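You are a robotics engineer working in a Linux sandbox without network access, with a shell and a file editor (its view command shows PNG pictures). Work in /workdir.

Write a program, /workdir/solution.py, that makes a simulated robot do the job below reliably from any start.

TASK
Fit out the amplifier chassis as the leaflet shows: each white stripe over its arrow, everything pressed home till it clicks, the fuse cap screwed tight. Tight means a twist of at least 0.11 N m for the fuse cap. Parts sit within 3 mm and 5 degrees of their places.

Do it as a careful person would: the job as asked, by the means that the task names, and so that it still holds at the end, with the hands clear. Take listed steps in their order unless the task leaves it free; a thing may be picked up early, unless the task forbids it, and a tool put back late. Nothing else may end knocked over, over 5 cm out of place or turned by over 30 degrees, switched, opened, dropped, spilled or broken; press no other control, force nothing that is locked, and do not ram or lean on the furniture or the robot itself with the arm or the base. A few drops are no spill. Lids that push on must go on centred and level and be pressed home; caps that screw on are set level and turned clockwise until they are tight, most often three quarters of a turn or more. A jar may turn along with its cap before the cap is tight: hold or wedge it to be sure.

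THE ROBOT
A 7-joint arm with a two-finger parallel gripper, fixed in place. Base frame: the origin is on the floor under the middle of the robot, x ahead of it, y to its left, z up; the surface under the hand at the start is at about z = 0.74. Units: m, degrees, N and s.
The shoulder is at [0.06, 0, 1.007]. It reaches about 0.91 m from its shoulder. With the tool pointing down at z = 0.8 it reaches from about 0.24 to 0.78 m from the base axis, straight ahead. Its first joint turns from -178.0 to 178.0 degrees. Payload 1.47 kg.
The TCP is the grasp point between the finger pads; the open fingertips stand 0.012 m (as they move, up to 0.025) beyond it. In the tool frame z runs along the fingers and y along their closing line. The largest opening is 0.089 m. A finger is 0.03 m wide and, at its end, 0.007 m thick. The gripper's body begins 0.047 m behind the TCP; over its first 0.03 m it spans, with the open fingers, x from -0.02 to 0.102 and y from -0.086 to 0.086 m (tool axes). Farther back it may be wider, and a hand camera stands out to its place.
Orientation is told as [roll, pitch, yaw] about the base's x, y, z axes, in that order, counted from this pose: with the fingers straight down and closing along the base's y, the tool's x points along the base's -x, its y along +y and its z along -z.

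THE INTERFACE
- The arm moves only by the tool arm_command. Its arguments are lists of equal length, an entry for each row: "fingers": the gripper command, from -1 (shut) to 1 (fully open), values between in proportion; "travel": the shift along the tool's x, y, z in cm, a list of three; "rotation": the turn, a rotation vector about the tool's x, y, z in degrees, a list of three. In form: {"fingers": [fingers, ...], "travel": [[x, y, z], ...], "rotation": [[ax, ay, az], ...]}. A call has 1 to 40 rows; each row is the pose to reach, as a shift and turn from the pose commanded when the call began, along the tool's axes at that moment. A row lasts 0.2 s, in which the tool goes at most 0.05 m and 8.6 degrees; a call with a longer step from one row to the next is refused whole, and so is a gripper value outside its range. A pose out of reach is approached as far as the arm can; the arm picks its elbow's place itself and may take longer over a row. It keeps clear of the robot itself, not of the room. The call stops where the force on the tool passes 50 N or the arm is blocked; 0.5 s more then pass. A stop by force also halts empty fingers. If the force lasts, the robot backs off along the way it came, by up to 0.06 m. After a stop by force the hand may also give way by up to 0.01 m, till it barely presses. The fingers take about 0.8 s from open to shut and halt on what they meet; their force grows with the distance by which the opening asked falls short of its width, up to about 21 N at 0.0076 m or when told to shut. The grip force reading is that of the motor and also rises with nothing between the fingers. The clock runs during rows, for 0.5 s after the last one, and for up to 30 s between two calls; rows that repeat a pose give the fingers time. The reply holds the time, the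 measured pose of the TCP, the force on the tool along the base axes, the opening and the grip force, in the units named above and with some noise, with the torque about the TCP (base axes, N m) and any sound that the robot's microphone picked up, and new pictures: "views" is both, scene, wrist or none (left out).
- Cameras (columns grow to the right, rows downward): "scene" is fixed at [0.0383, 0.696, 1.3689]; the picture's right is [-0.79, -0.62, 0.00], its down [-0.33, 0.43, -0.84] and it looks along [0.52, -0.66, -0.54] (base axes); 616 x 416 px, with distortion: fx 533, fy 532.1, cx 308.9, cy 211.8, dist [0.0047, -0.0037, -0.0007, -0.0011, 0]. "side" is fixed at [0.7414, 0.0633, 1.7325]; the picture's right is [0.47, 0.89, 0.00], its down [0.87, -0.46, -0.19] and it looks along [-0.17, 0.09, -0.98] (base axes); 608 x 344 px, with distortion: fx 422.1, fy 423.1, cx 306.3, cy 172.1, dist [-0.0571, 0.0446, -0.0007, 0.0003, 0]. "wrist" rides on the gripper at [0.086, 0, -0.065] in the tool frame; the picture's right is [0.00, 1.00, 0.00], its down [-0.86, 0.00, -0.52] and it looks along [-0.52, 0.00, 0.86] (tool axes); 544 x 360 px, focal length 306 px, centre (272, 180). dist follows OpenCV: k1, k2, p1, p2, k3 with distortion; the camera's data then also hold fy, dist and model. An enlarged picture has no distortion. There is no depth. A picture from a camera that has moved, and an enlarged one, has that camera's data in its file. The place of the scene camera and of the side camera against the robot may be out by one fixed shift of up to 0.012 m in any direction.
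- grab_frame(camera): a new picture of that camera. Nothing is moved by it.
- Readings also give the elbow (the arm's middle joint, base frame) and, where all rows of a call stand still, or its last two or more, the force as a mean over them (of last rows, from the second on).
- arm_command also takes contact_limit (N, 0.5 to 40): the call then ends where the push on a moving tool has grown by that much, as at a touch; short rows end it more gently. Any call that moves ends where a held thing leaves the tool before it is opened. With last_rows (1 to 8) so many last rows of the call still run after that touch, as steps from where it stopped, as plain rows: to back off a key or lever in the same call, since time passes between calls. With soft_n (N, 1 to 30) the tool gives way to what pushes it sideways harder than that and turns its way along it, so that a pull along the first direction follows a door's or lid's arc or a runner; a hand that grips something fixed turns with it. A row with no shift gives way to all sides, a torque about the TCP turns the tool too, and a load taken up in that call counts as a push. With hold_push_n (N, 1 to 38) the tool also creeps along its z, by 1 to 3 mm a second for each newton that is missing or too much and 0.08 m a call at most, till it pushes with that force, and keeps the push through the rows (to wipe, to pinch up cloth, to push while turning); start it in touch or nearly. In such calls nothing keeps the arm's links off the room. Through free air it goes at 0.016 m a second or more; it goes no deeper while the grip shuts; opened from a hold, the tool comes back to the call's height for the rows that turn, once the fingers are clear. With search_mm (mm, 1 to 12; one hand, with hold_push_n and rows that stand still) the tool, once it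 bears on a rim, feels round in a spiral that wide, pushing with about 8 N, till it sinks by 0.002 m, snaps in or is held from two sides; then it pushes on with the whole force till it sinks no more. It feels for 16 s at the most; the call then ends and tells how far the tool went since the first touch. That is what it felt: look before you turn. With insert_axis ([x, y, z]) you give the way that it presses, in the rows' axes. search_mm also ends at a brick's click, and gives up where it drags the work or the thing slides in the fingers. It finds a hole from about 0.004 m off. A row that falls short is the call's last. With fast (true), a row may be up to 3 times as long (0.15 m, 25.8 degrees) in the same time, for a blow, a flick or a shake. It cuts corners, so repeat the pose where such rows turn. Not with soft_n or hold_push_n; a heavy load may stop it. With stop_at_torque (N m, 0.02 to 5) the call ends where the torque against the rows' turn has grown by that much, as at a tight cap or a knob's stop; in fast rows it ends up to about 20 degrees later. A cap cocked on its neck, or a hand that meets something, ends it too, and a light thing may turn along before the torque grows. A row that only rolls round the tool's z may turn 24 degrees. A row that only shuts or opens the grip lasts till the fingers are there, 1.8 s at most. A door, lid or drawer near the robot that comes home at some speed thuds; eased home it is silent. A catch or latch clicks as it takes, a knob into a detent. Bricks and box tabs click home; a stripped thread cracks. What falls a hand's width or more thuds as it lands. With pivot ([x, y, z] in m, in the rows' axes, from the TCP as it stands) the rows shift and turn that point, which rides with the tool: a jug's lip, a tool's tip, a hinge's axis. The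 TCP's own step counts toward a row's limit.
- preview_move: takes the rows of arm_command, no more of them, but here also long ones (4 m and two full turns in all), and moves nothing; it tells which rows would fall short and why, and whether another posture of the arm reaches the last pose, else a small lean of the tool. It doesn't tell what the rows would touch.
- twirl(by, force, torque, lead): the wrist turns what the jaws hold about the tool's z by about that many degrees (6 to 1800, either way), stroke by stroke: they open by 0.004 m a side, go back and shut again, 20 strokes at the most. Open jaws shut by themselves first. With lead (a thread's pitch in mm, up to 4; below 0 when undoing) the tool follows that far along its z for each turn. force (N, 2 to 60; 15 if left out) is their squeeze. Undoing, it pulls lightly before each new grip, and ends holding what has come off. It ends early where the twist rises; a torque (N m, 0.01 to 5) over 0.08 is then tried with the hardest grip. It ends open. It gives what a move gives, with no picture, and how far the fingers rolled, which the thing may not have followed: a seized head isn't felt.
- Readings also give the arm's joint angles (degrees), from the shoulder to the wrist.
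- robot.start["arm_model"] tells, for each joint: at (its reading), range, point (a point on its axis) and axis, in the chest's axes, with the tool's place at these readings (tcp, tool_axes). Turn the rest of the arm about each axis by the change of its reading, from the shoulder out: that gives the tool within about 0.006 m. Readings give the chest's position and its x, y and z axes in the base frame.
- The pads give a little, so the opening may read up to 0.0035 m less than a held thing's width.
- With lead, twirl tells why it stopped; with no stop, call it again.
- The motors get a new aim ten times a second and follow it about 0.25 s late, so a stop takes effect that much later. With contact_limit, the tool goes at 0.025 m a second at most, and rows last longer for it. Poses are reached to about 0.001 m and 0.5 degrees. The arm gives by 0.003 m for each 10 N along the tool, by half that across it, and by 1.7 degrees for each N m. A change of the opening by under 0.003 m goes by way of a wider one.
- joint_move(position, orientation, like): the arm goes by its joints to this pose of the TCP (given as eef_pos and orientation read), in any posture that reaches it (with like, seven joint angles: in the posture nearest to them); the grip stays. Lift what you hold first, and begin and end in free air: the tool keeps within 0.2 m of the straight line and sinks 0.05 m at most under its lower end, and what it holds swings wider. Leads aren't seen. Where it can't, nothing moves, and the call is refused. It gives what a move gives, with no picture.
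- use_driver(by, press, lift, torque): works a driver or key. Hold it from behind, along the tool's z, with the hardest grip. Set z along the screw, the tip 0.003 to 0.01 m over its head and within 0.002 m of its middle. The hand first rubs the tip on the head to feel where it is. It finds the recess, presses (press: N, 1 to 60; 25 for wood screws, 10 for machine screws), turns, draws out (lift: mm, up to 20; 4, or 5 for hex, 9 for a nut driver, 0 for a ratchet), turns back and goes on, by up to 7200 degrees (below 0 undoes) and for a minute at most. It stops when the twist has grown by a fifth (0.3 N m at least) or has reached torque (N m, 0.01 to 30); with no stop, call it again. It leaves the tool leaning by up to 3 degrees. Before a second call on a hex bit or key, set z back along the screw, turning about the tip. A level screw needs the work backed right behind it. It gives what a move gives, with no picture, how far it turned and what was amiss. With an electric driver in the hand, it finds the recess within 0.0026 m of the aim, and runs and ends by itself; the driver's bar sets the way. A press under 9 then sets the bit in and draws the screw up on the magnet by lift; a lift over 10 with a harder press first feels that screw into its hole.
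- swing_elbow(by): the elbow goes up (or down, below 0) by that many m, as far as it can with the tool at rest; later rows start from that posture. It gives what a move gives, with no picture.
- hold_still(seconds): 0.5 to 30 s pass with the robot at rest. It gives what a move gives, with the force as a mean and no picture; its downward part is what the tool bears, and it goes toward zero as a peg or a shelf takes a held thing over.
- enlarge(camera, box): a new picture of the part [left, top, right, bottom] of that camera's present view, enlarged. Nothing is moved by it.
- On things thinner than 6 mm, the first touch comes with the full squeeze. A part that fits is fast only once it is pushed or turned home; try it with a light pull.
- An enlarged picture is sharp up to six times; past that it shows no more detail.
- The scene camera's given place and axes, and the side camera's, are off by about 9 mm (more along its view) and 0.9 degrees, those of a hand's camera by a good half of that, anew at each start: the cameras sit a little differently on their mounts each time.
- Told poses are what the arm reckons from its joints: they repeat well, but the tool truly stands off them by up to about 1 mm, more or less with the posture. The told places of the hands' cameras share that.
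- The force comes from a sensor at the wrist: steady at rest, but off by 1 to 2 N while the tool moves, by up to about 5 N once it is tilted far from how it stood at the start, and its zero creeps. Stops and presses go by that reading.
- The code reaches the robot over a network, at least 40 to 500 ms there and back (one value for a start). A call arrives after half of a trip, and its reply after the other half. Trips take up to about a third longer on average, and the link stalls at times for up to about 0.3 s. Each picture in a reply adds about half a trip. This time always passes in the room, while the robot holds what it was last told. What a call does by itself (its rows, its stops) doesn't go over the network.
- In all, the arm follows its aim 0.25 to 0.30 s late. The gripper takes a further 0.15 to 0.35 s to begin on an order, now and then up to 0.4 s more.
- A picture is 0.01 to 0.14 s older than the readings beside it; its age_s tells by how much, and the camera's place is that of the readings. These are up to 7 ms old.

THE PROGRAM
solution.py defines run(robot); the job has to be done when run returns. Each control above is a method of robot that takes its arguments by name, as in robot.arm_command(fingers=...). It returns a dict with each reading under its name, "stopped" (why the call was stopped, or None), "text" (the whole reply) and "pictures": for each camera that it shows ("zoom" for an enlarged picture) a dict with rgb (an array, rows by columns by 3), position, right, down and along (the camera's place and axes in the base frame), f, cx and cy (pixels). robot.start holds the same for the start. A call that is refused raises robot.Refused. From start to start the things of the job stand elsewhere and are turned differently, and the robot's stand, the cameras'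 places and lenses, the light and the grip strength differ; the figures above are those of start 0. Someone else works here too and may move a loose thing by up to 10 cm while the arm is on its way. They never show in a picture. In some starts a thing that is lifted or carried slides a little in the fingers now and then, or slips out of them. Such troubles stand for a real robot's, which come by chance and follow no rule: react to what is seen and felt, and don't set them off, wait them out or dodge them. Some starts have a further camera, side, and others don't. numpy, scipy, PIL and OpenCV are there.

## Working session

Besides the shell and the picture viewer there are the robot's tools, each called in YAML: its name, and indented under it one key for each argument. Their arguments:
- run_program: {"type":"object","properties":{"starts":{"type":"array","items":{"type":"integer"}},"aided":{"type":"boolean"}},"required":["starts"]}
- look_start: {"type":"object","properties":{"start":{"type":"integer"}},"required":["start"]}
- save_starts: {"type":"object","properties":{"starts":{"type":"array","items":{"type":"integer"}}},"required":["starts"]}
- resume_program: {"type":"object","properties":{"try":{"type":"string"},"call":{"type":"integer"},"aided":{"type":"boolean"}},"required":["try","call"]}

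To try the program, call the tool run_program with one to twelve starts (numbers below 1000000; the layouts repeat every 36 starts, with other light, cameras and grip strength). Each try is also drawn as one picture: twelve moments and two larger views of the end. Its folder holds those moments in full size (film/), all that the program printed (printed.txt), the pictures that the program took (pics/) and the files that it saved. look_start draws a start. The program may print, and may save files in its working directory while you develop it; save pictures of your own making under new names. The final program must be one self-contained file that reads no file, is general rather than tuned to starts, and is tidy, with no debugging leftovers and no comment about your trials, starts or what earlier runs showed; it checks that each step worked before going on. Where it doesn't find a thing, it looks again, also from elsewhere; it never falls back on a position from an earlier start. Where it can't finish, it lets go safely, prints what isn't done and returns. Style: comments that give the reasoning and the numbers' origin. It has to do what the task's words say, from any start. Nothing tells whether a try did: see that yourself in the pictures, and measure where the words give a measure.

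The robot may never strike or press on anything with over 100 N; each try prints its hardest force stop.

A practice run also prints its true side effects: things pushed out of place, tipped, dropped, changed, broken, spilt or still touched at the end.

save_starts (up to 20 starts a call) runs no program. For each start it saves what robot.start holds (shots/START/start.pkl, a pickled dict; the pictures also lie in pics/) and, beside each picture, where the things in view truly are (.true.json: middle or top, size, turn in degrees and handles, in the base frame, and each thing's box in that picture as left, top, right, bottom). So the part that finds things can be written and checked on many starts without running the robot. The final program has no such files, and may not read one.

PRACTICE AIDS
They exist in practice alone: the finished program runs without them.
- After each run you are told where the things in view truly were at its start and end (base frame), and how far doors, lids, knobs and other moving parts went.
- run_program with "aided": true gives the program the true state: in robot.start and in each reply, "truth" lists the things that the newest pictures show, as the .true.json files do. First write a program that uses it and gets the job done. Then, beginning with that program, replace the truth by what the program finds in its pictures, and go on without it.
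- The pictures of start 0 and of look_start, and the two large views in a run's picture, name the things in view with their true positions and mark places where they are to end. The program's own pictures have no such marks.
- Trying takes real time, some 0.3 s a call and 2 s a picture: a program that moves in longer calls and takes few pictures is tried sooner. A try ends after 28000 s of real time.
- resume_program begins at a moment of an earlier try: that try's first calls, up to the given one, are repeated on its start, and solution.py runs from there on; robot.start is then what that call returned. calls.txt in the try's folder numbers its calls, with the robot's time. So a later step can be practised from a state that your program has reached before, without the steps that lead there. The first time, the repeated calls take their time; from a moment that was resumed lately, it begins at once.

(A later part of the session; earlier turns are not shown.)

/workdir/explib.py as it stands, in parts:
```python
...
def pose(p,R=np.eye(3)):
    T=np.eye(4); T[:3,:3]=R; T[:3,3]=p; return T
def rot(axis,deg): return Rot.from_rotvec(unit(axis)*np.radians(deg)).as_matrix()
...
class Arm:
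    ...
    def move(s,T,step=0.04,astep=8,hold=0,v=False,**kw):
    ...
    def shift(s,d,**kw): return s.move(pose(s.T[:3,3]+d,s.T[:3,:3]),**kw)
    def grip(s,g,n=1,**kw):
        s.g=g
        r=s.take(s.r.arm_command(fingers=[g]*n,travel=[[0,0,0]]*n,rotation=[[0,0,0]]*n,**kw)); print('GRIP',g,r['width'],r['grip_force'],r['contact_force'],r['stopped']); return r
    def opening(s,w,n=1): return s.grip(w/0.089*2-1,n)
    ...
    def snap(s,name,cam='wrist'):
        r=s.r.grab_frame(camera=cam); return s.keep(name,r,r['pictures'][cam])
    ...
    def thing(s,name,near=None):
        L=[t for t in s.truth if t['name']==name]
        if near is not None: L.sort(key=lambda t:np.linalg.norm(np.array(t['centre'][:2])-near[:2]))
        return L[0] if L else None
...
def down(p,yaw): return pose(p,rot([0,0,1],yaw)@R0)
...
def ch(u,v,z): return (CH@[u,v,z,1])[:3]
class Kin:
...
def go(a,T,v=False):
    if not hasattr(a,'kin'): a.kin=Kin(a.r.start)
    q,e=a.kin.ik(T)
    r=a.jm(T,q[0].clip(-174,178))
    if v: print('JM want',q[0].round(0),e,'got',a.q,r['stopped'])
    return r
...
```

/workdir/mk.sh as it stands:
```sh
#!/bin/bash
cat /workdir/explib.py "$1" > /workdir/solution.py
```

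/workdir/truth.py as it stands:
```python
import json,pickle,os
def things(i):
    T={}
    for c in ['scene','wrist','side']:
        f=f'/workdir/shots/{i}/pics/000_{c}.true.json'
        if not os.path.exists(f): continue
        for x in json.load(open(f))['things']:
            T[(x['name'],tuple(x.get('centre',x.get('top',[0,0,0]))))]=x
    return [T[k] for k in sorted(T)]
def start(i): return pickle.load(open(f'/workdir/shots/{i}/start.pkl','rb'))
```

View /workdir/tmp/a.png

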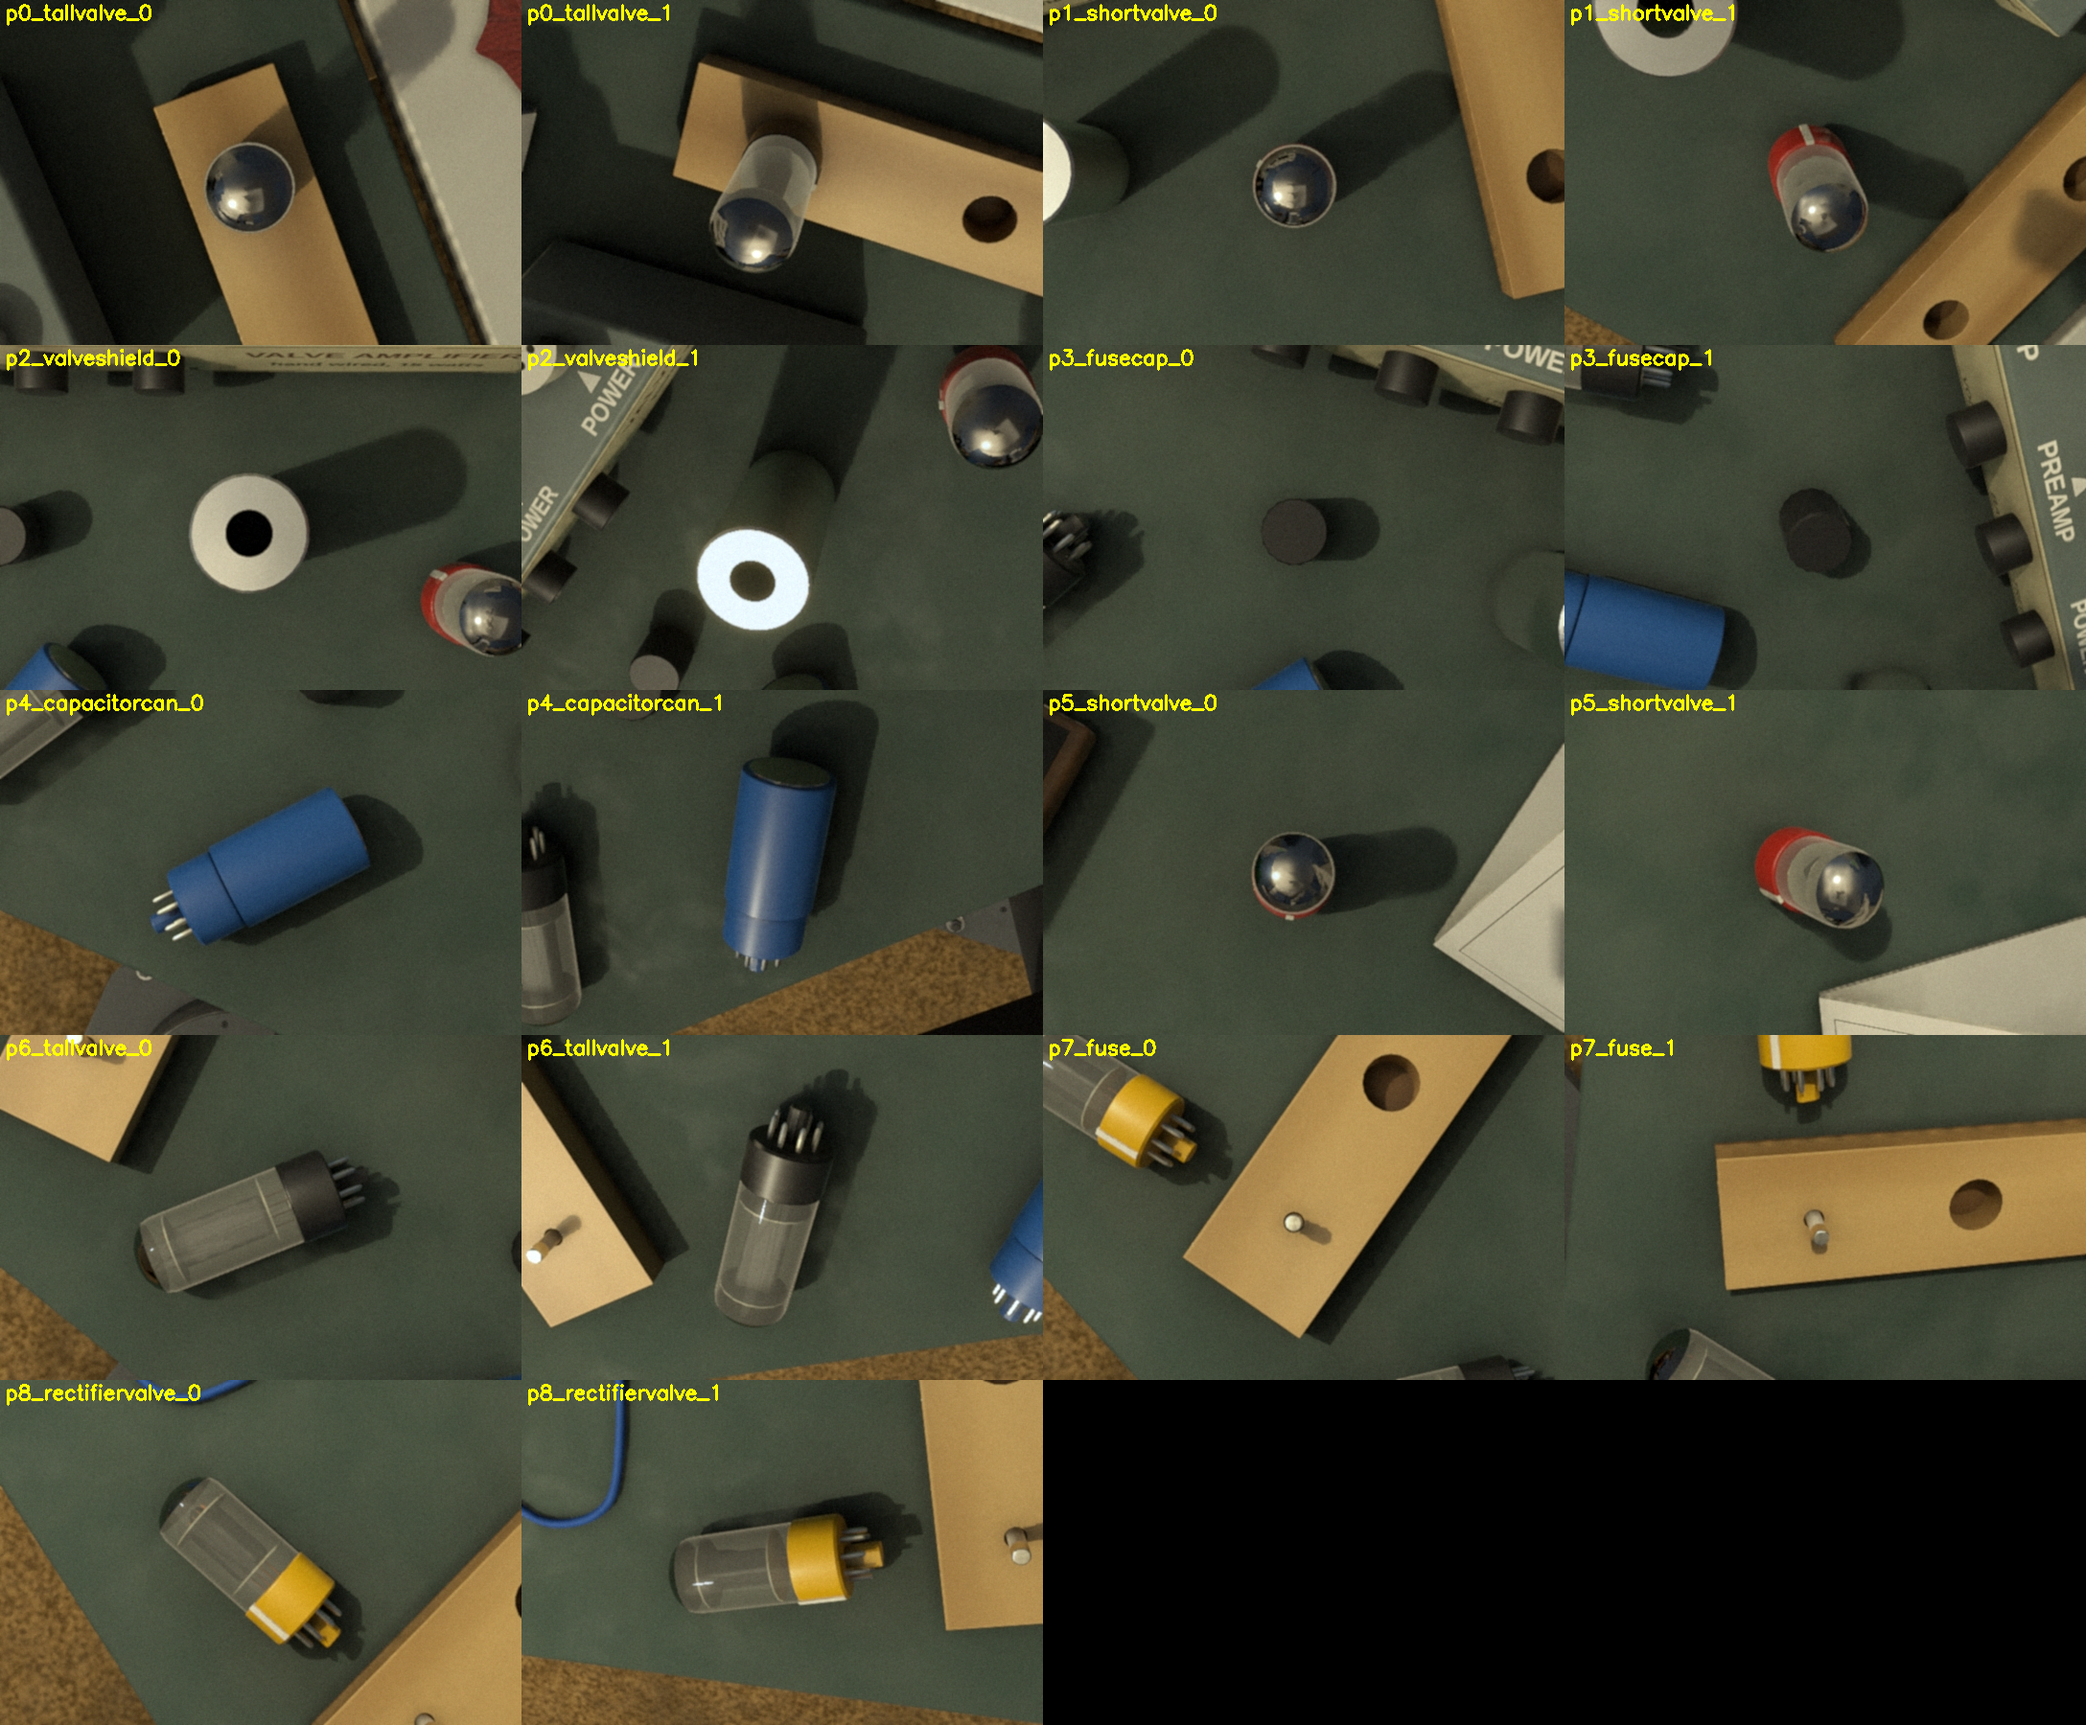

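View /workdir/tmp/b.png

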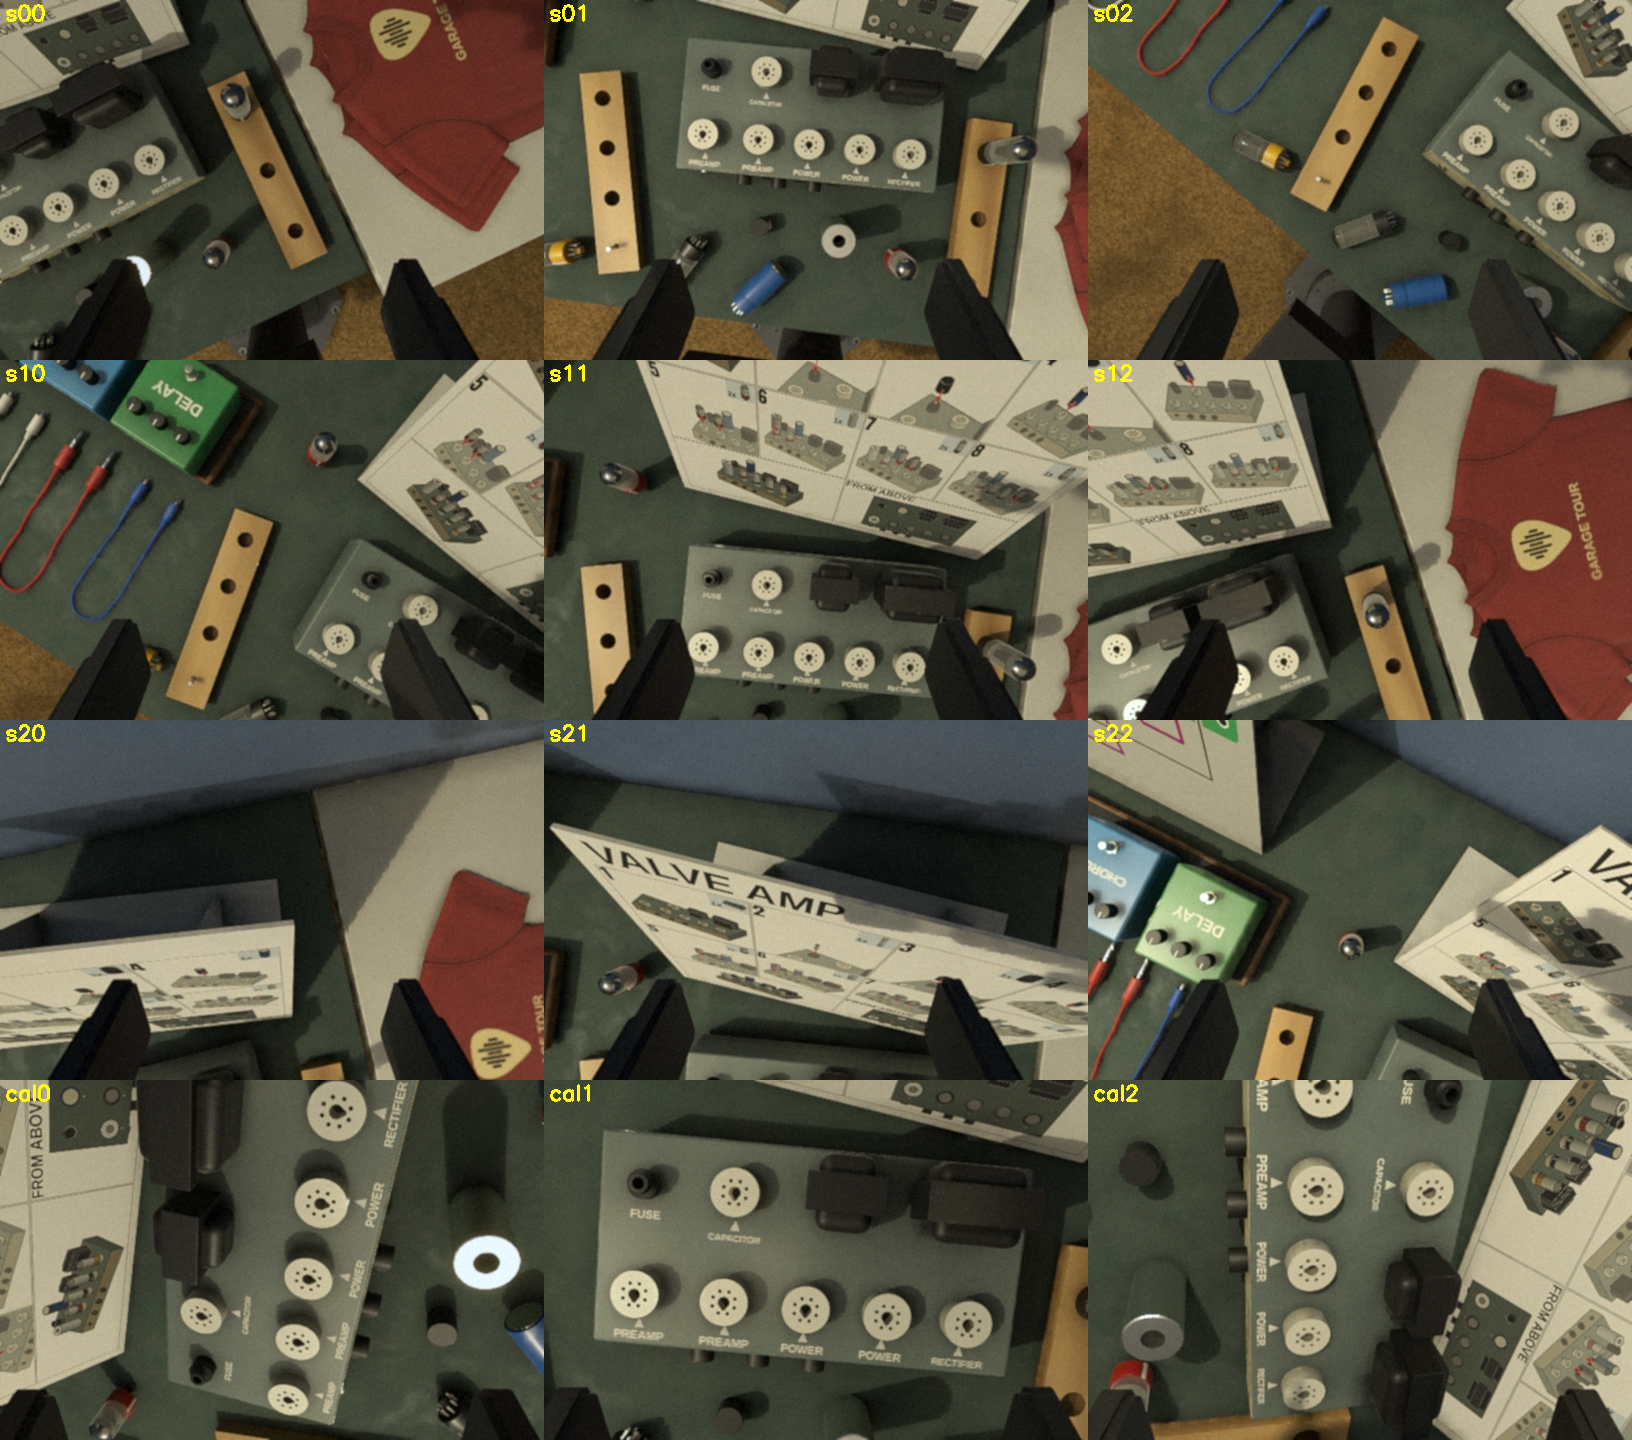

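run_program:
  starts: [20,21,22,23,24,25,26,27,28,29,30,31]
  aided: true

```text
start 20: the program ran to its end; ended at 84 s after 63 calls; force stops 0; side effects: none; picture: runs/011_start20/film.png
truly, at the start (base frame, m): amplifier chassis middle [0.472, 0.409, 0.798], turned -43.0 degrees; fuse middle [0.195, 0.451, 0.759], turned 135.0 degrees; short valve middle [0.447, 0.187, 0.776], turned -155.0 degrees; short valve middle [0.232, 0.333, 0.776], turned -153.0 degrees; tall valve middle [0.337, 0.593, 0.791], turned -20.0 degrees; tall valve middle [0.68, 0.377, 0.756], turned -163.0 degrees; rectifier valve middle [0.204, 0.591, 0.756], turned -34.0 degrees; capacitor can middle [0.732, 0.292, 0.757], turned 140.0 degrees; valve shield middle [0.325, 0.303, 0.779], turned -97.0 degrees; fuse cap middle [0.406, 0.618, 0.752], turned 18.0 degrees; valve stand middle [0.588, 0.199, 0.749], turned -45.0 degrees; valve stand middle [0.266, 0.522, 0.749], turned -45.0 degrees; leaflet middle [0.665, 0.627, 0.873], turned -50.0 degrees
truly, at the end (base frame, m): amplifier chassis middle [0.472, 0.409, 0.798], turned -43.0 degrees; fuse middle [0.195, 0.451, 0.759], turned 135.0 degrees; short valve middle [0.447, 0.187, 0.776], turned -155.0 degrees; short valve middle [0.232, 0.333, 0.776], turned -153.0 degrees; tall valve middle [0.337, 0.593, 0.791], turned -20.0 degrees; tall valve middle [0.68, 0.377, 0.756], turned -163.0 degrees; rectifier valve middle [0.204, 0.591, 0.756], turned -34.0 degrees; capacitor can middle [0.732, 0.292, 0.757], turned 140.0 degrees; valve shield middle [0.325, 0.303, 0.779], turned -97.0 degrees; fuse cap middle [0.406, 0.618, 0.752], turned 18.0 degrees; valve stand middle [0.266, 0.522, 0.749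], turned -45.0 degrees; blue power plug middle [0.179, 0.681, 0.746], turned -45.0 degrees; blue power plug middle [0.142, 0.718, 0.746], turned -45.0 degrees; blue power lead middle [0.081, 0.62, 0.742]; red patch plug middle [0.097, 0.756, 0.747], turned -45.0 degrees; red patch lead middle [-0.01, 0.685, 0.743]

start 21: the program ran to its end; ended at 102 s after 62 calls; force stops 0; side effects: none; picture: runs/011_start21/film.png
truly, at the start (base frame, m): amplifier chassis middle [0.24, -0.539, 0.798], turned -130.0 degrees; fuse middle [0.278, -0.256, 0.759], turned 47.0 degrees; short valve middle [0.077, -0.319, 0.776], turned -39.0 degrees; short valve middle [0.211, -0.286, 0.776], turned -32.0 degrees; tall valve middle [0.088, -0.417, 0.756], turned -50.0 degrees; tall valve middle [-0.105, -0.5, 0.756], turned 122.0 degrees; rectifier valve middle [0.513, -0.373, 0.756], turned -122.0 degrees; capacitor can middle [0.007, -0.394, 0.757], turned -34.0 degrees; valve shield middle [0.166, -0.356, 0.779], turned -21.0 degrees; fuse cap middle [0.126, -0.279, 0.752], turned -153.0 degrees; blue power lead middle [0.443, -0.116, 0.742]; blue power plug middle [0.504, -0.214, 0.746], turned -135.0 degrees; valve stand middle [0.351, -0.324, 0.749], turned -133.0 degrees; blue power plug middle [0.541, -0.177, 0.746], turned -135.0 degrees; red patch lead middle [0.508, -0.025, 0.743]; red patch plug middle [0.579, -0.132, 0.747], turned -135.0 degrees
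truly, at the end (base frame, m): amplifier chassis middle [0.24, -0.539, 0.798], turned -130.0 degrees; fuse middle [0.278, -0.256, 0.759], turned 47.0 degrees; short valve middle [0.077, -0.319, 0.776], turned -39.0 degrees; short valve middle [0.211, -0.286, 0.776], turned -32.0 degrees; tall valve middle [0.088, -0.417, 0.756], turned -50.0 degrees; tall valve middle [-0.105, -0.5, 0.756], turned 122.0 degrees; rectifier valve middle [0.513, -0.373, 0.756], turned -122.0 degrees; capacitor can middle [0.007, -0.394, 0.757], turned -34.0 degrees; valve shield middle [0.166, -0.356, 0.779], turned -21.0 degrees; fuse cap middle [0.126, -0.279, 0.752], turned -153.0 degrees; valve stand middle [0.351, -0.324, 0.749], turned -133.0 degrees; blue power plug middle [0.504, -0.214, 0.746], turned -135.0 degrees; blue power plug middle [0.541, -0.177, 0.746], turned -135.0 degrees; leaflet middle [0.442, -0.709, 0.873], turned -136.0 degrees; red patch plug middle [0.579, -0.132, 0.747], turned -135.0 degrees; blue power lead middle [0.443, -0.116, 0.742]
MOVE 72.7 [0.1197, -0.2565, 0.9325] [2.0, 29.1, 108.1] F [0.4, 1.1, 1.0] M [-0.06, 0.06, -0.02] w 0.0889 0.1 ["out of reach, approached as far as the arm can: row 7 (row 7: the arm would meet the robot's body; short by 0.017 m and 5.0 degrees)"]

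start 22: the program ran to its end; ended at 97 s after 63 calls; force stops 0; side effects: none; picture: runs/011_start22/film.png
truly, at the start (base frame, m): amplifier chassis middle [0.472, 0.432, 0.798], turned -47.0 degrees; fuse middle [0.226, 0.486, 0.759], turned 142.0 degrees; short valve middle [0.459, 0.202, 0.776], turned 62.0 degrees; short valve middle [0.175, 0.4, 0.776], turned 65.0 degrees; tall valve middle [0.264, 0.363, 0.756], turned 160.0 degrees; tall valve middle [0.753, 0.372, 0.756], turned 45.0 degrees; rectifier valve middle [0.328, 0.269, 0.756], turned 174.0 degrees; capacitor can middle [0.772, 0.244, 0.757], turned -67.0 degrees; valve shield middle [0.405, 0.147, 0.779], turned -39.0 degrees; fuse cap middle [0.256, 0.639, 0.752], turned -43.0 degrees; valve stand middle [0.287, 0.565, 0.749], turned -38.0 degrees; valve stand middle [0.588, 0.199, 0.749], turned -45.0 degrees; leaflet middle [0.654, 0.601, 0.873], turned -40.0 degrees
truly, at the end (base frame, m): amplifier chassis middle [0.472, 0.432, 0.798], turned -47.0 degrees; fuse middle [0.226, 0.486, 0.759], turned 142.0 degrees; short valve middle [0.459, 0.202, 0.776], turned 62.0 degrees; short valve middle [0.175, 0.4, 0.776], turned 65.0 degrees; tall valve middle [0.264, 0.363, 0.756], turned 160.0 degrees; tall valve middle [0.753, 0.372, 0.756], turned 45.0 degrees; rectifier valve middle [0.328, 0.269, 0.756], turned 174.0 degrees; capacitor can middle [0.772, 0.244, 0.757], turned -67.0 degrees; valve shield middle [0.405, 0.147, 0.779], turned -39.0 degrees; fuse cap middle [0.256, 0.639, 0.752], turned -43.0 degrees; valve stand middle [0.287, 0.565, 0.749], turned -38.0 degrees; blue power lead middle [0.081, 0.62, 0.742]; blue power plug middle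 [0.179, 0.681, 0.746], turned -45.0 degrees; blue power plug middle [0.142, 0.718, 0.746], turned -45.0 degrees; red patch lead middle [-0.01, 0.685, 0.743]; red patch plug middle [0.097, 0.756, 0.747], turned -45.0 degrees

start 23: the program ran to its end; ended at 103 s after 63 calls; force stops 0; side effects: none; picture: runs/011_start23/film.png
truly, at the start (base frame, m): amplifier chassis middle [0.562, 0.401, 0.798], turned -46.0 degrees; fuse middle [0.266, 0.451, 0.759], turned 135.0 degrees; short valve middle [0.494, 0.285, 0.776], turned 21.0 degrees; short valve middle [0.359, 0.294, 0.776], turned 97.0 degrees; tall valve middle [0.172, 0.507, 0.756], turned 7.0 degrees; tall valve middle [0.824, 0.289, 0.756], turned 15.0 degrees; rectifier valve middle [0.293, 0.364, 0.756], turned -44.0 degrees; capacitor can middle [0.538, 0.199, 0.757], turned -71.0 degrees; valve shield middle [0.407, 0.21, 0.779], turned -96.0 degrees; fuse cap middle [0.312, 0.605, 0.752], turned -51.0 degrees; valve stand middle [0.659, 0.199, 0.749], turned -45.0 degrees
truly, at the end (base frame, m): amplifier chassis middle [0.562, 0.401, 0.798], turned -46.0 degrees; fuse middle [0.266, 0.451, 0.759], turned 135.0 degrees; short valve middle [0.494, 0.285, 0.776], turned 21.0 degrees; short valve middle [0.359, 0.294, 0.776], turned 97.0 degrees; tall valve middle [0.172, 0.507, 0.756], turned 7.0 degrees; tall valve middle [0.824, 0.289, 0.756], turned 15.0 degrees; rectifier valve middle [0.293, 0.364, 0.756], turned -44.0 degrees; capacitor can middle [0.538, 0.199, 0.757], turned -71.0 degrees; valve shield middle [0.407, 0.21, 0.779], turned -96.0 degrees; fuse cap middle [0.312, 0.605, 0.752], turned -51.0 degrees; valve stand middle [0.337, 0.522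, 0.749], turned -45.0 degrees; blue power lead middle [0.151, 0.62, 0.742]; blue power plug middle [0.249, 0.681, 0.746], turned -45.0 degrees; blue power plug middle [0.213, 0.718, 0.746], turned -45.0 degrees; red patch lead middle [0.061, 0.685, 0.743]; red patch plug middle [0.168, 0.756, 0.747], turned -45.0 degrees

start 24: the program ran to its end; ended at 96 s after 63 calls; force stops 0; side effects: none; picture: runs/011_start24/film.png
truly, at the start (base frame, m): amplifier chassis middle [0.676, -0.205, 0.798], turned -87.0 degrees; fuse middle [0.463, 0.022, 0.759], turned 109.0 degrees; short valve middle [0.433, -0.458, 0.776], turned -81.0 degrees; short valve middle [0.777, 0.058, 0.776], turned 59.0 degrees; tall valve middle [0.519, -0.165, 0.756], turned -118.0 degrees; tall valve middle [0.587, -0.471, 0.756], turned -86.0 degrees; rectifier valve middle [0.466, -0.229, 0.756], turned 119.0 degrees; capacitor can middle [0.526, -0.293, 0.757], turned -4.0 degrees; valve shield middle [0.47, -0.306, 0.779], turned -2.0 degrees; fuse cap middle [0.427, -0.362, 0.752], turned -60.0 degrees; valve stand middle [0.557, 0.055, 0.749], turned -71.0 degrees; blue power lead middle [0.545, 0.231, 0.742]; blue power plug middle [0.658, 0.205, 0.746], turned -90.0 degrees; blue power plug middle [0.658, 0.257, 0.746], turned -90.0 degrees; red patch lead middle [0.527, 0.342, 0.743]
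truly, at the end (base frame, m): amplifier chassis middle [0.676, -0.205, 0.798], turned -87.0 degrees; fuse middle [0.463, 0.022, 0.759], turned 109.0 degrees; short valve middle [0.433, -0.458, 0.776], turned -81.0 degrees; short valve middle [0.777, 0.058, 0.776], turned 59.0 degrees; tall valve middle [0.519, -0.165, 0.756], turned -118.0 degrees; tall valve middle [0.587, -0.471, 0.756], turned -86.0 degrees; rectifier valve middle [0.466, -0.229, 0.756], turned 119.0 degrees; capacitor can middle [0.526, -0.293, 0.757], turned -4.0 degrees; valve shield middle [0.47, -0.306, 0.779], turned -2.0 degrees; fuse cap middle [0.427, -0.362, 0.752], turned -60.0 degrees; valve stand middle [0.557, 0.055, 0.749], turned -71.0 degrees; blue power plug middle [0.658, 0.205, 0.746], turned -90.0 degrees; blue power plug middle [0.658, 0.257, 0.746], turned -90.0 degrees; leaflet middle [0.936, -0.226, 0.873], turned -90.0 degrees; blue power lead middle [0.545, 0.231, 0.742]; red patch plug middle [0.653, 0.316, 0.747], turned -90.0 degrees

start 25: the program ran to its end; ended at 108 s after 63 calls; force stops 0; side effects: none; picture: runs/011_start25/film.png
truly, at the start (base frame, m): amplifier chassis middle [0.647, 0.301, 0.798], turned 142.0 degrees; fuse middle [0.372, 0.345, 0.759], turned 135.0 degrees; short valve middle [0.511, 0.175, 0.776], turned 49.0 degrees; short valve middle [0.469, 0.146, 0.776], turned 130.0 degrees; tall valve middle [0.364, 0.449, 0.756], turned -68.0 degrees; tall valve middle [0.849, 0.085, 0.755], turned -60.0 degrees; rectifier valve middle [0.406, 0.282, 0.756], turned -37.0 degrees; capacitor can middle [0.903, 0.204, 0.757], turned -158.0 degrees; valve shield middle [0.61, 0.111, 0.779], turned 57.0 degrees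; fuse cap middle [0.587, 0.615, 0.752], turned -12.0 degrees; valve stand middle [0.768, 0.083, 0.749], turned -47.0 degrees
truly, at the end (base frame, m): amplifier chassis middle [0.647, 0.301, 0.798], turned 142.0 degrees; fuse middle [0.372, 0.345, 0.759], turned 135.0 degrees; short valve middle [0.511, 0.175, 0.776], turned 49.0 degrees; short valve middle [0.469, 0.146, 0.776], turned 130.0 degrees; tall valve middle [0.364, 0.449, 0.756], turned -68.0 degrees; tall valve middle [0.849, 0.085, 0.755], turned -60.0 degrees; rectifier valve middle [0.406, 0.282, 0.756], turned -37.0 degrees; capacitor can middle [0.903, 0.204, 0.757], turned -158.0 degrees; valve shield middle [0.61, 0.111, 0.779], turned 57.0 degrees; fuse cap middle [0.587, 0.615, 0.752], turned -12.0 degrees; valve stand middle [0.443, 0.416, 0.749], turned -45.0 degrees; blue power plug middle [0.355, 0.575, 0.746], turned -45.0 degrees; blue power lead middle [0.258, 0.514, 0.742]; blue power plug middle [0.319, 0.611, 0.746], turned -45.0 degrees; red patch plug middle [0.274, 0.65, 0.747], turned -45.0 degrees; red patch lead middle [0.167, 0.579, 0.743]

start 26: the program ran to its end; ended at 91 s after 63 calls; force stops 0; side effects: none; picture: runs/011_start26/film.png
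truly, at the start (base frame, m): amplifier chassis middle [0.643, -0.032, 0.798], turned -93.0 degrees; fuse middle [0.457, 0.181, 0.759], turned 90.0 degrees; short valve middle [0.725, -0.265, 0.776], turned -168.0 degrees; short valve middle [0.786, 0.223, 0.776], turned 130.0 degrees; tall valve middle [0.378, 0.172, 0.756], turned -169.0 degrees; tall valve middle [0.601, -0.218, 0.78], turned 73.0 degrees; rectifier valve middle [0.471, 0.072, 0.756], turned 121.0 degrees; capacitor can middle [0.44, -0.178, 0.757], turned 113.0 degrees; valve shield middle [0.5, -0.013, 0.779], turned 171.0 degrees; fuse cap middle [0.417, -0.051, 0.752], turned 79.0 degrees; valve stand middle [0.557, -0.275, 0.749], turned -90.0 degrees
truly, at the end (base frame, m): amplifier chassis middle [0.643, -0.032, 0.798], turned -93.0 degrees; fuse middle [0.457, 0.181, 0.759], turned 90.0 degrees; short valve middle [0.725, -0.265, 0.776], turned -168.0 degrees; short valve middle [0.786, 0.223, 0.776], turned 130.0 degrees; tall valve middle [0.378, 0.172, 0.756], turned -169.0 degrees; tall valve middle [0.601, -0.218, 0.78], turned 73.0 degrees; rectifier valve middle [0.471, 0.072, 0.756], turned 121.0 degrees; capacitor can middle [0.44, -0.178, 0.757], turned 113.0 degrees; valve shield middle [0.5, -0.013, 0.779], turned 171.0 degrees; fuse cap middle [0.417, -0.051, 0.752], turned 79.0 degrees; valve stand middle [0.557, 0.181, 0.749], turned -90.0 degrees; blue power lead middle [0.495, 0.381, 0.742]; blue power plug middle [0.608, 0.355, 0.746], turned -90.0 degrees; blue power plug middle [0.608, 0.407, 0.746], turned -90.0 degrees; red patch lead middle [0.477, 0.492, 0.743]; red patch plug middle [0.603, 0.466, 0.747], turned -90.0 degrees

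start 27: the program ran to its end; ended at 81 s after 62 calls; force stops 0; side effects: none; picture: runs/011_start27/film.png
truly, at the start (base frame, m): amplifier chassis middle [0.642, 0.234, 0.798], turned -94.0 degrees; short valve middle [0.72, 0.022, 0.776], turned -11.0 degrees; short valve middle [0.532, 0.413, 0.755], turned 5.0 degrees; tall valve middle [0.414, 0.413, 0.756], turned -105.0 degrees; tall valve middle [0.725, -0.038, 0.756], turned -101.0 degrees; rectifier valve middle [0.486, 0.341, 0.756], turned 77.0 degrees; capacitor can middle [0.468, 0.123, 0.757], turned 121.0 degrees; valve shield middle [0.378, 0.126, 0.779], turned -41.0 degrees; fuse cap middle [0.387, -0.004, 0.752], turned -161.0 degrees; valve stand middle [0.557, 0.025, 0.749], turned -90.0 degrees
truly, at the end (base frame, m): amplifier chassis middle [0.642, 0.234, 0.798], turned -94.0 degrees; fuse middle [0.512, 0.494, 0.759], turned 98.0 degrees; short valve middle [0.72, 0.022, 0.776], turned -11.0 degrees; short valve middle [0.532, 0.413, 0.755], turned 5.0 degrees; tall valve middle [0.414, 0.413, 0.756], turned -105.0 degrees; tall valve middle [0.725, -0.038, 0.756], turned -101.0 degrees; rectifier valve middle [0.486, 0.341, 0.756], turned 77.0 degrees; capacitor can middle [0.468, 0.123, 0.757], turned 121.0 degrees; valve shield middle [0.378, 0.126, 0.779], turned -41.0 degrees; fuse cap middle [0.387, -0.004, 0.752], turned -161.0 degrees; valve stand middle [0.611, 0.507, 0.749], turned -82.0 degrees; blue power lead middle [0.495, 0.681, 0.742]; blue power plug middle [0.607, 0.655, 0.746], turned -90.0 degrees; blue power plug middle [0.607, 0.707, 0.746], turned -90.0 degrees; valve stand middle [0.557, 0.025, 0.749], turned -90.0 degrees

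start 28: the program ran to its end; ended at 84 s after 63 calls; force stops 0; side effects: none; picture: runs/011_start28/film.png
truly, at the start (base frame, m): amplifier chassis middle [0.366, 0.415, 0.798], turned -83.0 degrees; fuse middle [0.219, 0.357, 0.759], turned 180.0 degrees; short valve middle [0.581, 0.411, 0.776], turned -84.0 degrees; short valve middle [0.141, 0.573, 0.776], turned 141.0 degrees; tall valve middle [0.351, 0.626, 0.756], turned -6.0 degrees; tall valve middle [0.623, 0.511, 0.756], turned 13.0 degrees; rectifier valve middle [0.11, 0.349, 0.756], turned 42.0 degrees; capacitor can middle [0.586, 0.578, 0.757], turned 118.0 degrees; valve shield middle [0.595, 0.344, 0.779], turned -43.0 degrees; fuse cap middle [0.127, 0.498, 0.752], turned -158.0 degrees; valve stand middle [0.219, 0.457, 0.749], turned 0.0 degrees
truly, at the end (base frame, m): amplifier chassis middle [0.366, 0.415, 0.798], turned -83.0 degrees; fuse middle [0.219, 0.357, 0.759], turned 180.0 degrees; short valve middle [0.581, 0.411, 0.776], turned -84.0 degrees; short valve middle [0.141, 0.573, 0.776], turned 141.0 degrees; tall valve middle [0.351, 0.626, 0.756], turned -6.0 degrees; tall valve middle [0.623, 0.511, 0.756], turned 13.0 degrees; rectifier valve middle [0.11, 0.349, 0.756], turned 42.0 degrees; capacitor can middle [0.586, 0.578, 0.757], turned 118.0 degrees; valve shield middle [0.595, 0.344, 0.779], turned -43.0 degrees; fuse cap middle [0.127, 0.498, 0.752], turned -158.0 degrees; valve stand middle [0.219, 0.457, 0.749], turned 0.0 degrees; blue power plug middle [0.045, 0.508, 0.746], turned 0.0 degrees; blue power plug middle [-0.007, 0.508, 0.746], turned 0.0 degrees; blue power lead middle [0.019, 0.395, 0.742]; red patch plug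 middle [-0.066, 0.503, 0.747], turned 0.0 degrees; red patch lead middle [-0.092, 0.377, 0.743]

start 29: the program ran to its end; ended at 82 s after 63 calls; force stops 0; side effects: none; picture: runs/011_start29/film.png
truly, at the start (base frame, m): amplifier chassis middle [0.321, -0.535, 0.798], turned -136.0 degrees; short valve middle [0.036, -0.644, 0.776], turned -136.0 degrees; short valve middle [0.506, -0.536, 0.776], turned 46.0 degrees; tall valve middle [0.343, -0.293, 0.755], turned -118.0 degrees; tall valve middle [0.122, -0.514, 0.756], turned 175.0 degrees; rectifier valve middle [0.258, -0.371, 0.756], turned 98.0 degrees; capacitor can middle [0.342, -0.695, 0.757], turned 159.0 degrees; valve shield middle [-0.004, -0.553, 0.779], turned 136.0 degrees; fuse cap middle [0.251, -0.263, 0.752], turned -117.0 degrees; valve stand middle [0.129, -0.659, 0.749], turned -135.0 degrees
truly, at the end (base frame, m): amplifier chassis middle [0.321, -0.535, 0.798], turned -136.0 degrees; fuse middle [0.343, -0.234, 0.759], turned 61.0 degrees; short valve middle [0.036, -0.644, 0.776], turned -136.0 degrees; short valve middle [0.506, -0.536, 0.776], turned 46.0 degrees; tall valve middle [0.343, -0.293, 0.755], turned -118.0 degrees; tall valve middle [0.122, -0.514, 0.756], turned 175.0 degrees; rectifier valve middle [0.258, -0.371, 0.756], turned 98.0 degrees; capacitor can middle [0.342, -0.695, 0.757], turned 159.0 degrees; valve shield middle [-0.004, -0.553, 0.779], turned 136.0 degrees; fuse cap middle [0.251, -0.263, 0.752], turned -117.0 degrees; valve stand middle [0.431, -0.282, 0.749], turned -119.0 degrees; blue power lead middle [0.549, -0.151, 0.742]; blue power plug middle [0.61, -0.249, 0.746], turned -135.0 degrees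; blue power plug middle [0.647, -0.213, 0.746], turned -135.0 degrees; red patch lead middle [0.614, -0.061, 0.743]; red patch plug middle [0.685, -0.168, 0.747], turned -135.0 degrees
MOVE 64.4 [0.2259, -0.2453, 0.932] [-2.4, 29.7, 119.2] F [0.2, -0.2, 0.2] M [0.02, 0.02, 0.0] w 0.0887 0.0 ["out of reach, approached as far as the arm can: row 9 (row 9: the arm would meet the robot's body; short by 0.016 m and 6.0 degrees)"]

start 30: the program ran to its end; ended at 87 s after 63 calls; force stops 0; side effects: none; picture: runs/011_start30/film.png
truly, at the start (base frame, m): amplifier chassis middle [0.505, -0.33, 0.798], turned -89.0 degrees; fuse middle [0.357, -0.119, 0.759], turned 90.0 degrees; short valve middle [0.636, -0.544, 0.776], turned -35.0 degrees; short valve middle [0.379, -0.435, 0.776], turned -163.0 degrees; tall valve middle [0.428, -0.017, 0.756], turned 159.0 degrees; tall valve middle [0.351, -0.466, 0.756], turned 8.0 degrees; rectifier valve middle [0.393, -0.235, 0.756], turned -53.0 degrees; capacitor can middle [0.476, -0.621, 0.757], turned -82.0 degrees; valve shield middle [0.306, -0.401, 0.779], turned 31.0 degrees; fuse cap middle [0.297, -0.327, 0.752], turned -28.0 degrees; valve stand middle [0.423, -0.552, 0.749], turned -89.0 degrees
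truly, at the end (base frame, m): amplifier chassis middle [0.505, -0.33, 0.798], turned -89.0 degrees; fuse middle [0.357, -0.119, 0.759], turned 90.0 degrees; short valve middle [0.636, -0.544, 0.776], turned -35.0 degrees; short valve middle [0.379, -0.435, 0.776], turned -163.0 degrees; tall valve middle [0.428, -0.017, 0.756], turned 159.0 degrees; tall valve middle [0.351, -0.466, 0.756], turned 8.0 degrees; rectifier valve middle [0.393, -0.235, 0.756], turned -53.0 degrees; capacitor can middle [0.476, -0.621, 0.757], turned -82.0 degrees; valve shield middle [0.306, -0.401, 0.779], turned 31.0 degrees; fuse cap middle [0.297, -0.327, 0.752], turned -28.0 degrees; valve stand middle [0.457, -0.119, 0.749], turned -90.0 degrees; blue power plug middle [0.508, 0.055, 0.746], turned -90.0 degrees; blue power lead middle [0.395, 0.081, 0.742]; blue power plug middle [0.508, 0.107, 0.746], turned -90.0 degrees; red patch plug middle [0.503, 0.166, 0.747], turned -90.0 degrees; red patch lead middle [0.377, 0.192, 0.743]

start 31: the program ran to its end; ended at 86 s after 63 calls; force stops 0; side effects: none; picture: runs/011_start31/film.png
truly, at the start (base frame, m): amplifier chassis middle [0.677, 0.327, 0.798], turned -45.0 degrees; fuse middle [0.369, 0.391, 0.759], turned 137.0 degrees; short valve middle [0.65, 0.137, 0.776], turned -3.0 degrees; short valve middle [0.476, 0.409, 0.776], turned 134.0 degrees; tall valve middle [0.524, 0.244, 0.756], turned -34.0 degrees; tall valve middle [0.8, 0.391, 0.756], turned 56.0 degrees; rectifier valve middle [0.436, 0.29, 0.756], turned 148.0 degrees; capacitor can middle [0.594, 0.184, 0.757], turned 33.0 degrees; valve shield middle [0.59, 0.068, 0.779], turned -106.0 degrees; fuse cap middle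 [0.304, 0.356, 0.752], turned -56.0 degrees; valve stand middle [0.437, 0.465, 0.749], turned -43.0 degrees; blue power lead middle [0.293, 0.549, 0.742]; blue power plug middle [0.391, 0.61, 0.746], turned -45.0 degrees; blue power plug middle [0.354, 0.647, 0.746], turned -45.0 degrees
truly, at the end (base frame, m): amplifier chassis middle [0.677, 0.327, 0.798], turned -45.0 degrees; fuse middle [0.369, 0.391, 0.759], turned 137.0 degrees; short valve middle [0.65, 0.137, 0.776], turned -3.0 degrees; short valve middle [0.476, 0.409, 0.776], turned 134.0 degrees; tall valve middle [0.524, 0.244, 0.756], turned -34.0 degrees; tall valve middle [0.8, 0.391, 0.756], turned 56.0 degrees; rectifier valve middle [0.436, 0.29, 0.756], turned 148.0 degrees; capacitor can middle [0.594, 0.184, 0.757], turned 33.0 degrees; valve shield middle [0.59, 0.068, 0.779], turned -106.0 degrees; fuse cap middle [0.304, 0.356, 0.752], turned -56.0 degrees; valve stand middle [0.437, 0.465, 0.749], turned -43.0 degrees; blue power lead middle [0.293, 0.549, 0.742]; blue power plug middle [0.391, 0.61, 0.746], turned -45.0 degrees; red patch lead middle [0.202, 0.614, 0.743]; blue power plug middle [0.354, 0.647, 0.746], turned -45.0 degrees; red patch plug middle [0.309, 0.685, 0.747], turned -45.0 degrees
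```

```bash
cd /workdir
cat > exp/e7.py <<'E'
def prep(a):
    a.kin=Kin(a.r.start)
    if a.T[2,3]<1.08: a.shift([0,0,1.08-a.T[2,3]])
    a.move(a.T@pose([0,0,0],rot([0,0,1],-a.q[6]))); go(a,a.T)
def wrap(x): return (x+180)%360-180
def st(a,tag,r,name):
    a.snap(tag); t=a.thing(name,a.T[:2,3])
    extra=[l[:110] for l in r['text'].split('\n') if not l.startswith(('chest','elbow','joint','clock','eef','orien','contact_f','wrist_t','width','grip_f'))]
    print(tag,r['eef_pos'],r['orientation'],'F',r['contact_force'],'M',r['wrist_torque'],'w',r['width'],extra,'TRUE',t and (t['centre'],t['yaw'],t['tilt'],t['foot_top_z']))
def run(robot):
    a=Arm(robot); prep(a); N='short valve'
    t=a.thing(N,[0.37,0.227]); P=np.array(t['centre']); sd=t['yaw']-90
    turn=wrap(180.11-sd); y0=190-turn/2; print(t,turn,y0)
    a.opening(0.055)
    a.move(down([P[0],P[1],0.90],y0),hold=2); a.move(down([P[0],P[1],0.797],y0),hold=2)
    st(a,'g',a.grip(-1),N)
    st(a,'lift',a.move(down([P[0],P[1],0.90],y0),hold=2),N)
    S=ch(-.06,-.04,0)
    for k,(dx,dy,dyaw) in enumerate([(0,0,30),(0,0,15),(0,0,8),(0.002,0,0),(0,0.0035,0),(0,0,0)]):
        x,y=S[0]+dx,S[1]+dy; yw=y0+turn+dyaw
        a.move(down([x,y,0.875],yw),hold=2)
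        r=a.move(down([x,y,0.850],yw),step=0.002,contact_limit=6); st(a,'t%d'%k,r,N)
        r=a.move(down([x,y,0.875],yw),step=0.002,contact_limit=10); st(a,'u%d'%k,r,N)
E
./mk.sh exp/e7.py; python3 -c "
import truth,pickle
s=truth.start(0); print(s['arm_model']['range'])
for t in truth.things(0):
    if 'valve' in t['name']: print(t)"
```

```text
[[-175.0, 175.0], [-116.0, 118.0], [-175.0, 175.0], [-3.0, 181.0], [-175.0, 175.0], [-95.0, 178.0], [-175.0, 175.0]]
{'name': 'rectifier valve', 'centre': [0.706, 0.042, 0.756], 'size': [0.032, 0.032, 0.083], 'yaw': -5.0, 'tilt': 91, 'foot_top_z': [0.738, 0.773], 'box': [268, 236, 303, 259]}
{'name': 'short valve', 'centre': [0.37, 0.227, 0.776], 'size': [0.032, 0.032, 0.071], 'yaw': 93.0, 'tilt': 0, 'foot_top_z': [0.74, 0.811], 'box': [282, 73, 296, 94]}
{'name': 'short valve', 'centre': [0.434, -0.044, 0.755], 'size': [0.032, 0.032, 0.071], 'yaw': -2.0, 'tilt': 93, 'foot_top_z': [0.735, 0.776], 'box': [186, 150, 215, 170]}
{'name': 'tall valve', 'centre': [0.354, -0.148, 0.755], 'size': [0.032, 0.032, 0.093], 'yaw': 87.0, 'tilt': 91, 'foot_top_z': [0.736, 0.775], 'box': [134, 133, 159, 169]}
{'name': 'tall valve', 'centre': [0.712, 0.389, 0.756], 'size': [0.032, 0.032, 0.093], 'yaw': -100.0, 'tilt': 91, 'foot_top_z': [0.739, 0.772], 'box': [407, 160, 430, 198]}
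{'name': 'valve shield', 'centre': [0.38, 0.097, 0.779], 'size': [0.04, 0.04, 0.078], 'yaw': 4.0, 'tilt': 0, 'foot_top_z': [0.74, 0.818], 'box': [231, 97, 253, 124]}
{'name': 'valve stand', 'centre': [0.52, 0.313, 0.749], 'size': [0.054, 0.27, 0.018], 'yaw': -93.0, 'tilt': 0, 'foot_top_z': [0.74, 0.758], 'box': [316, 71, 386, 180]}
{'name': 'valve stand', 'centre': [0.554, -0.14, 0.749], 'size': [0.054, 0.27, 0.018], 'yaw': -92.0, 'tilt': 0, 'foot_top_z': [0.74, 0.758], 'box': [151, 168, 220, 285]}
```

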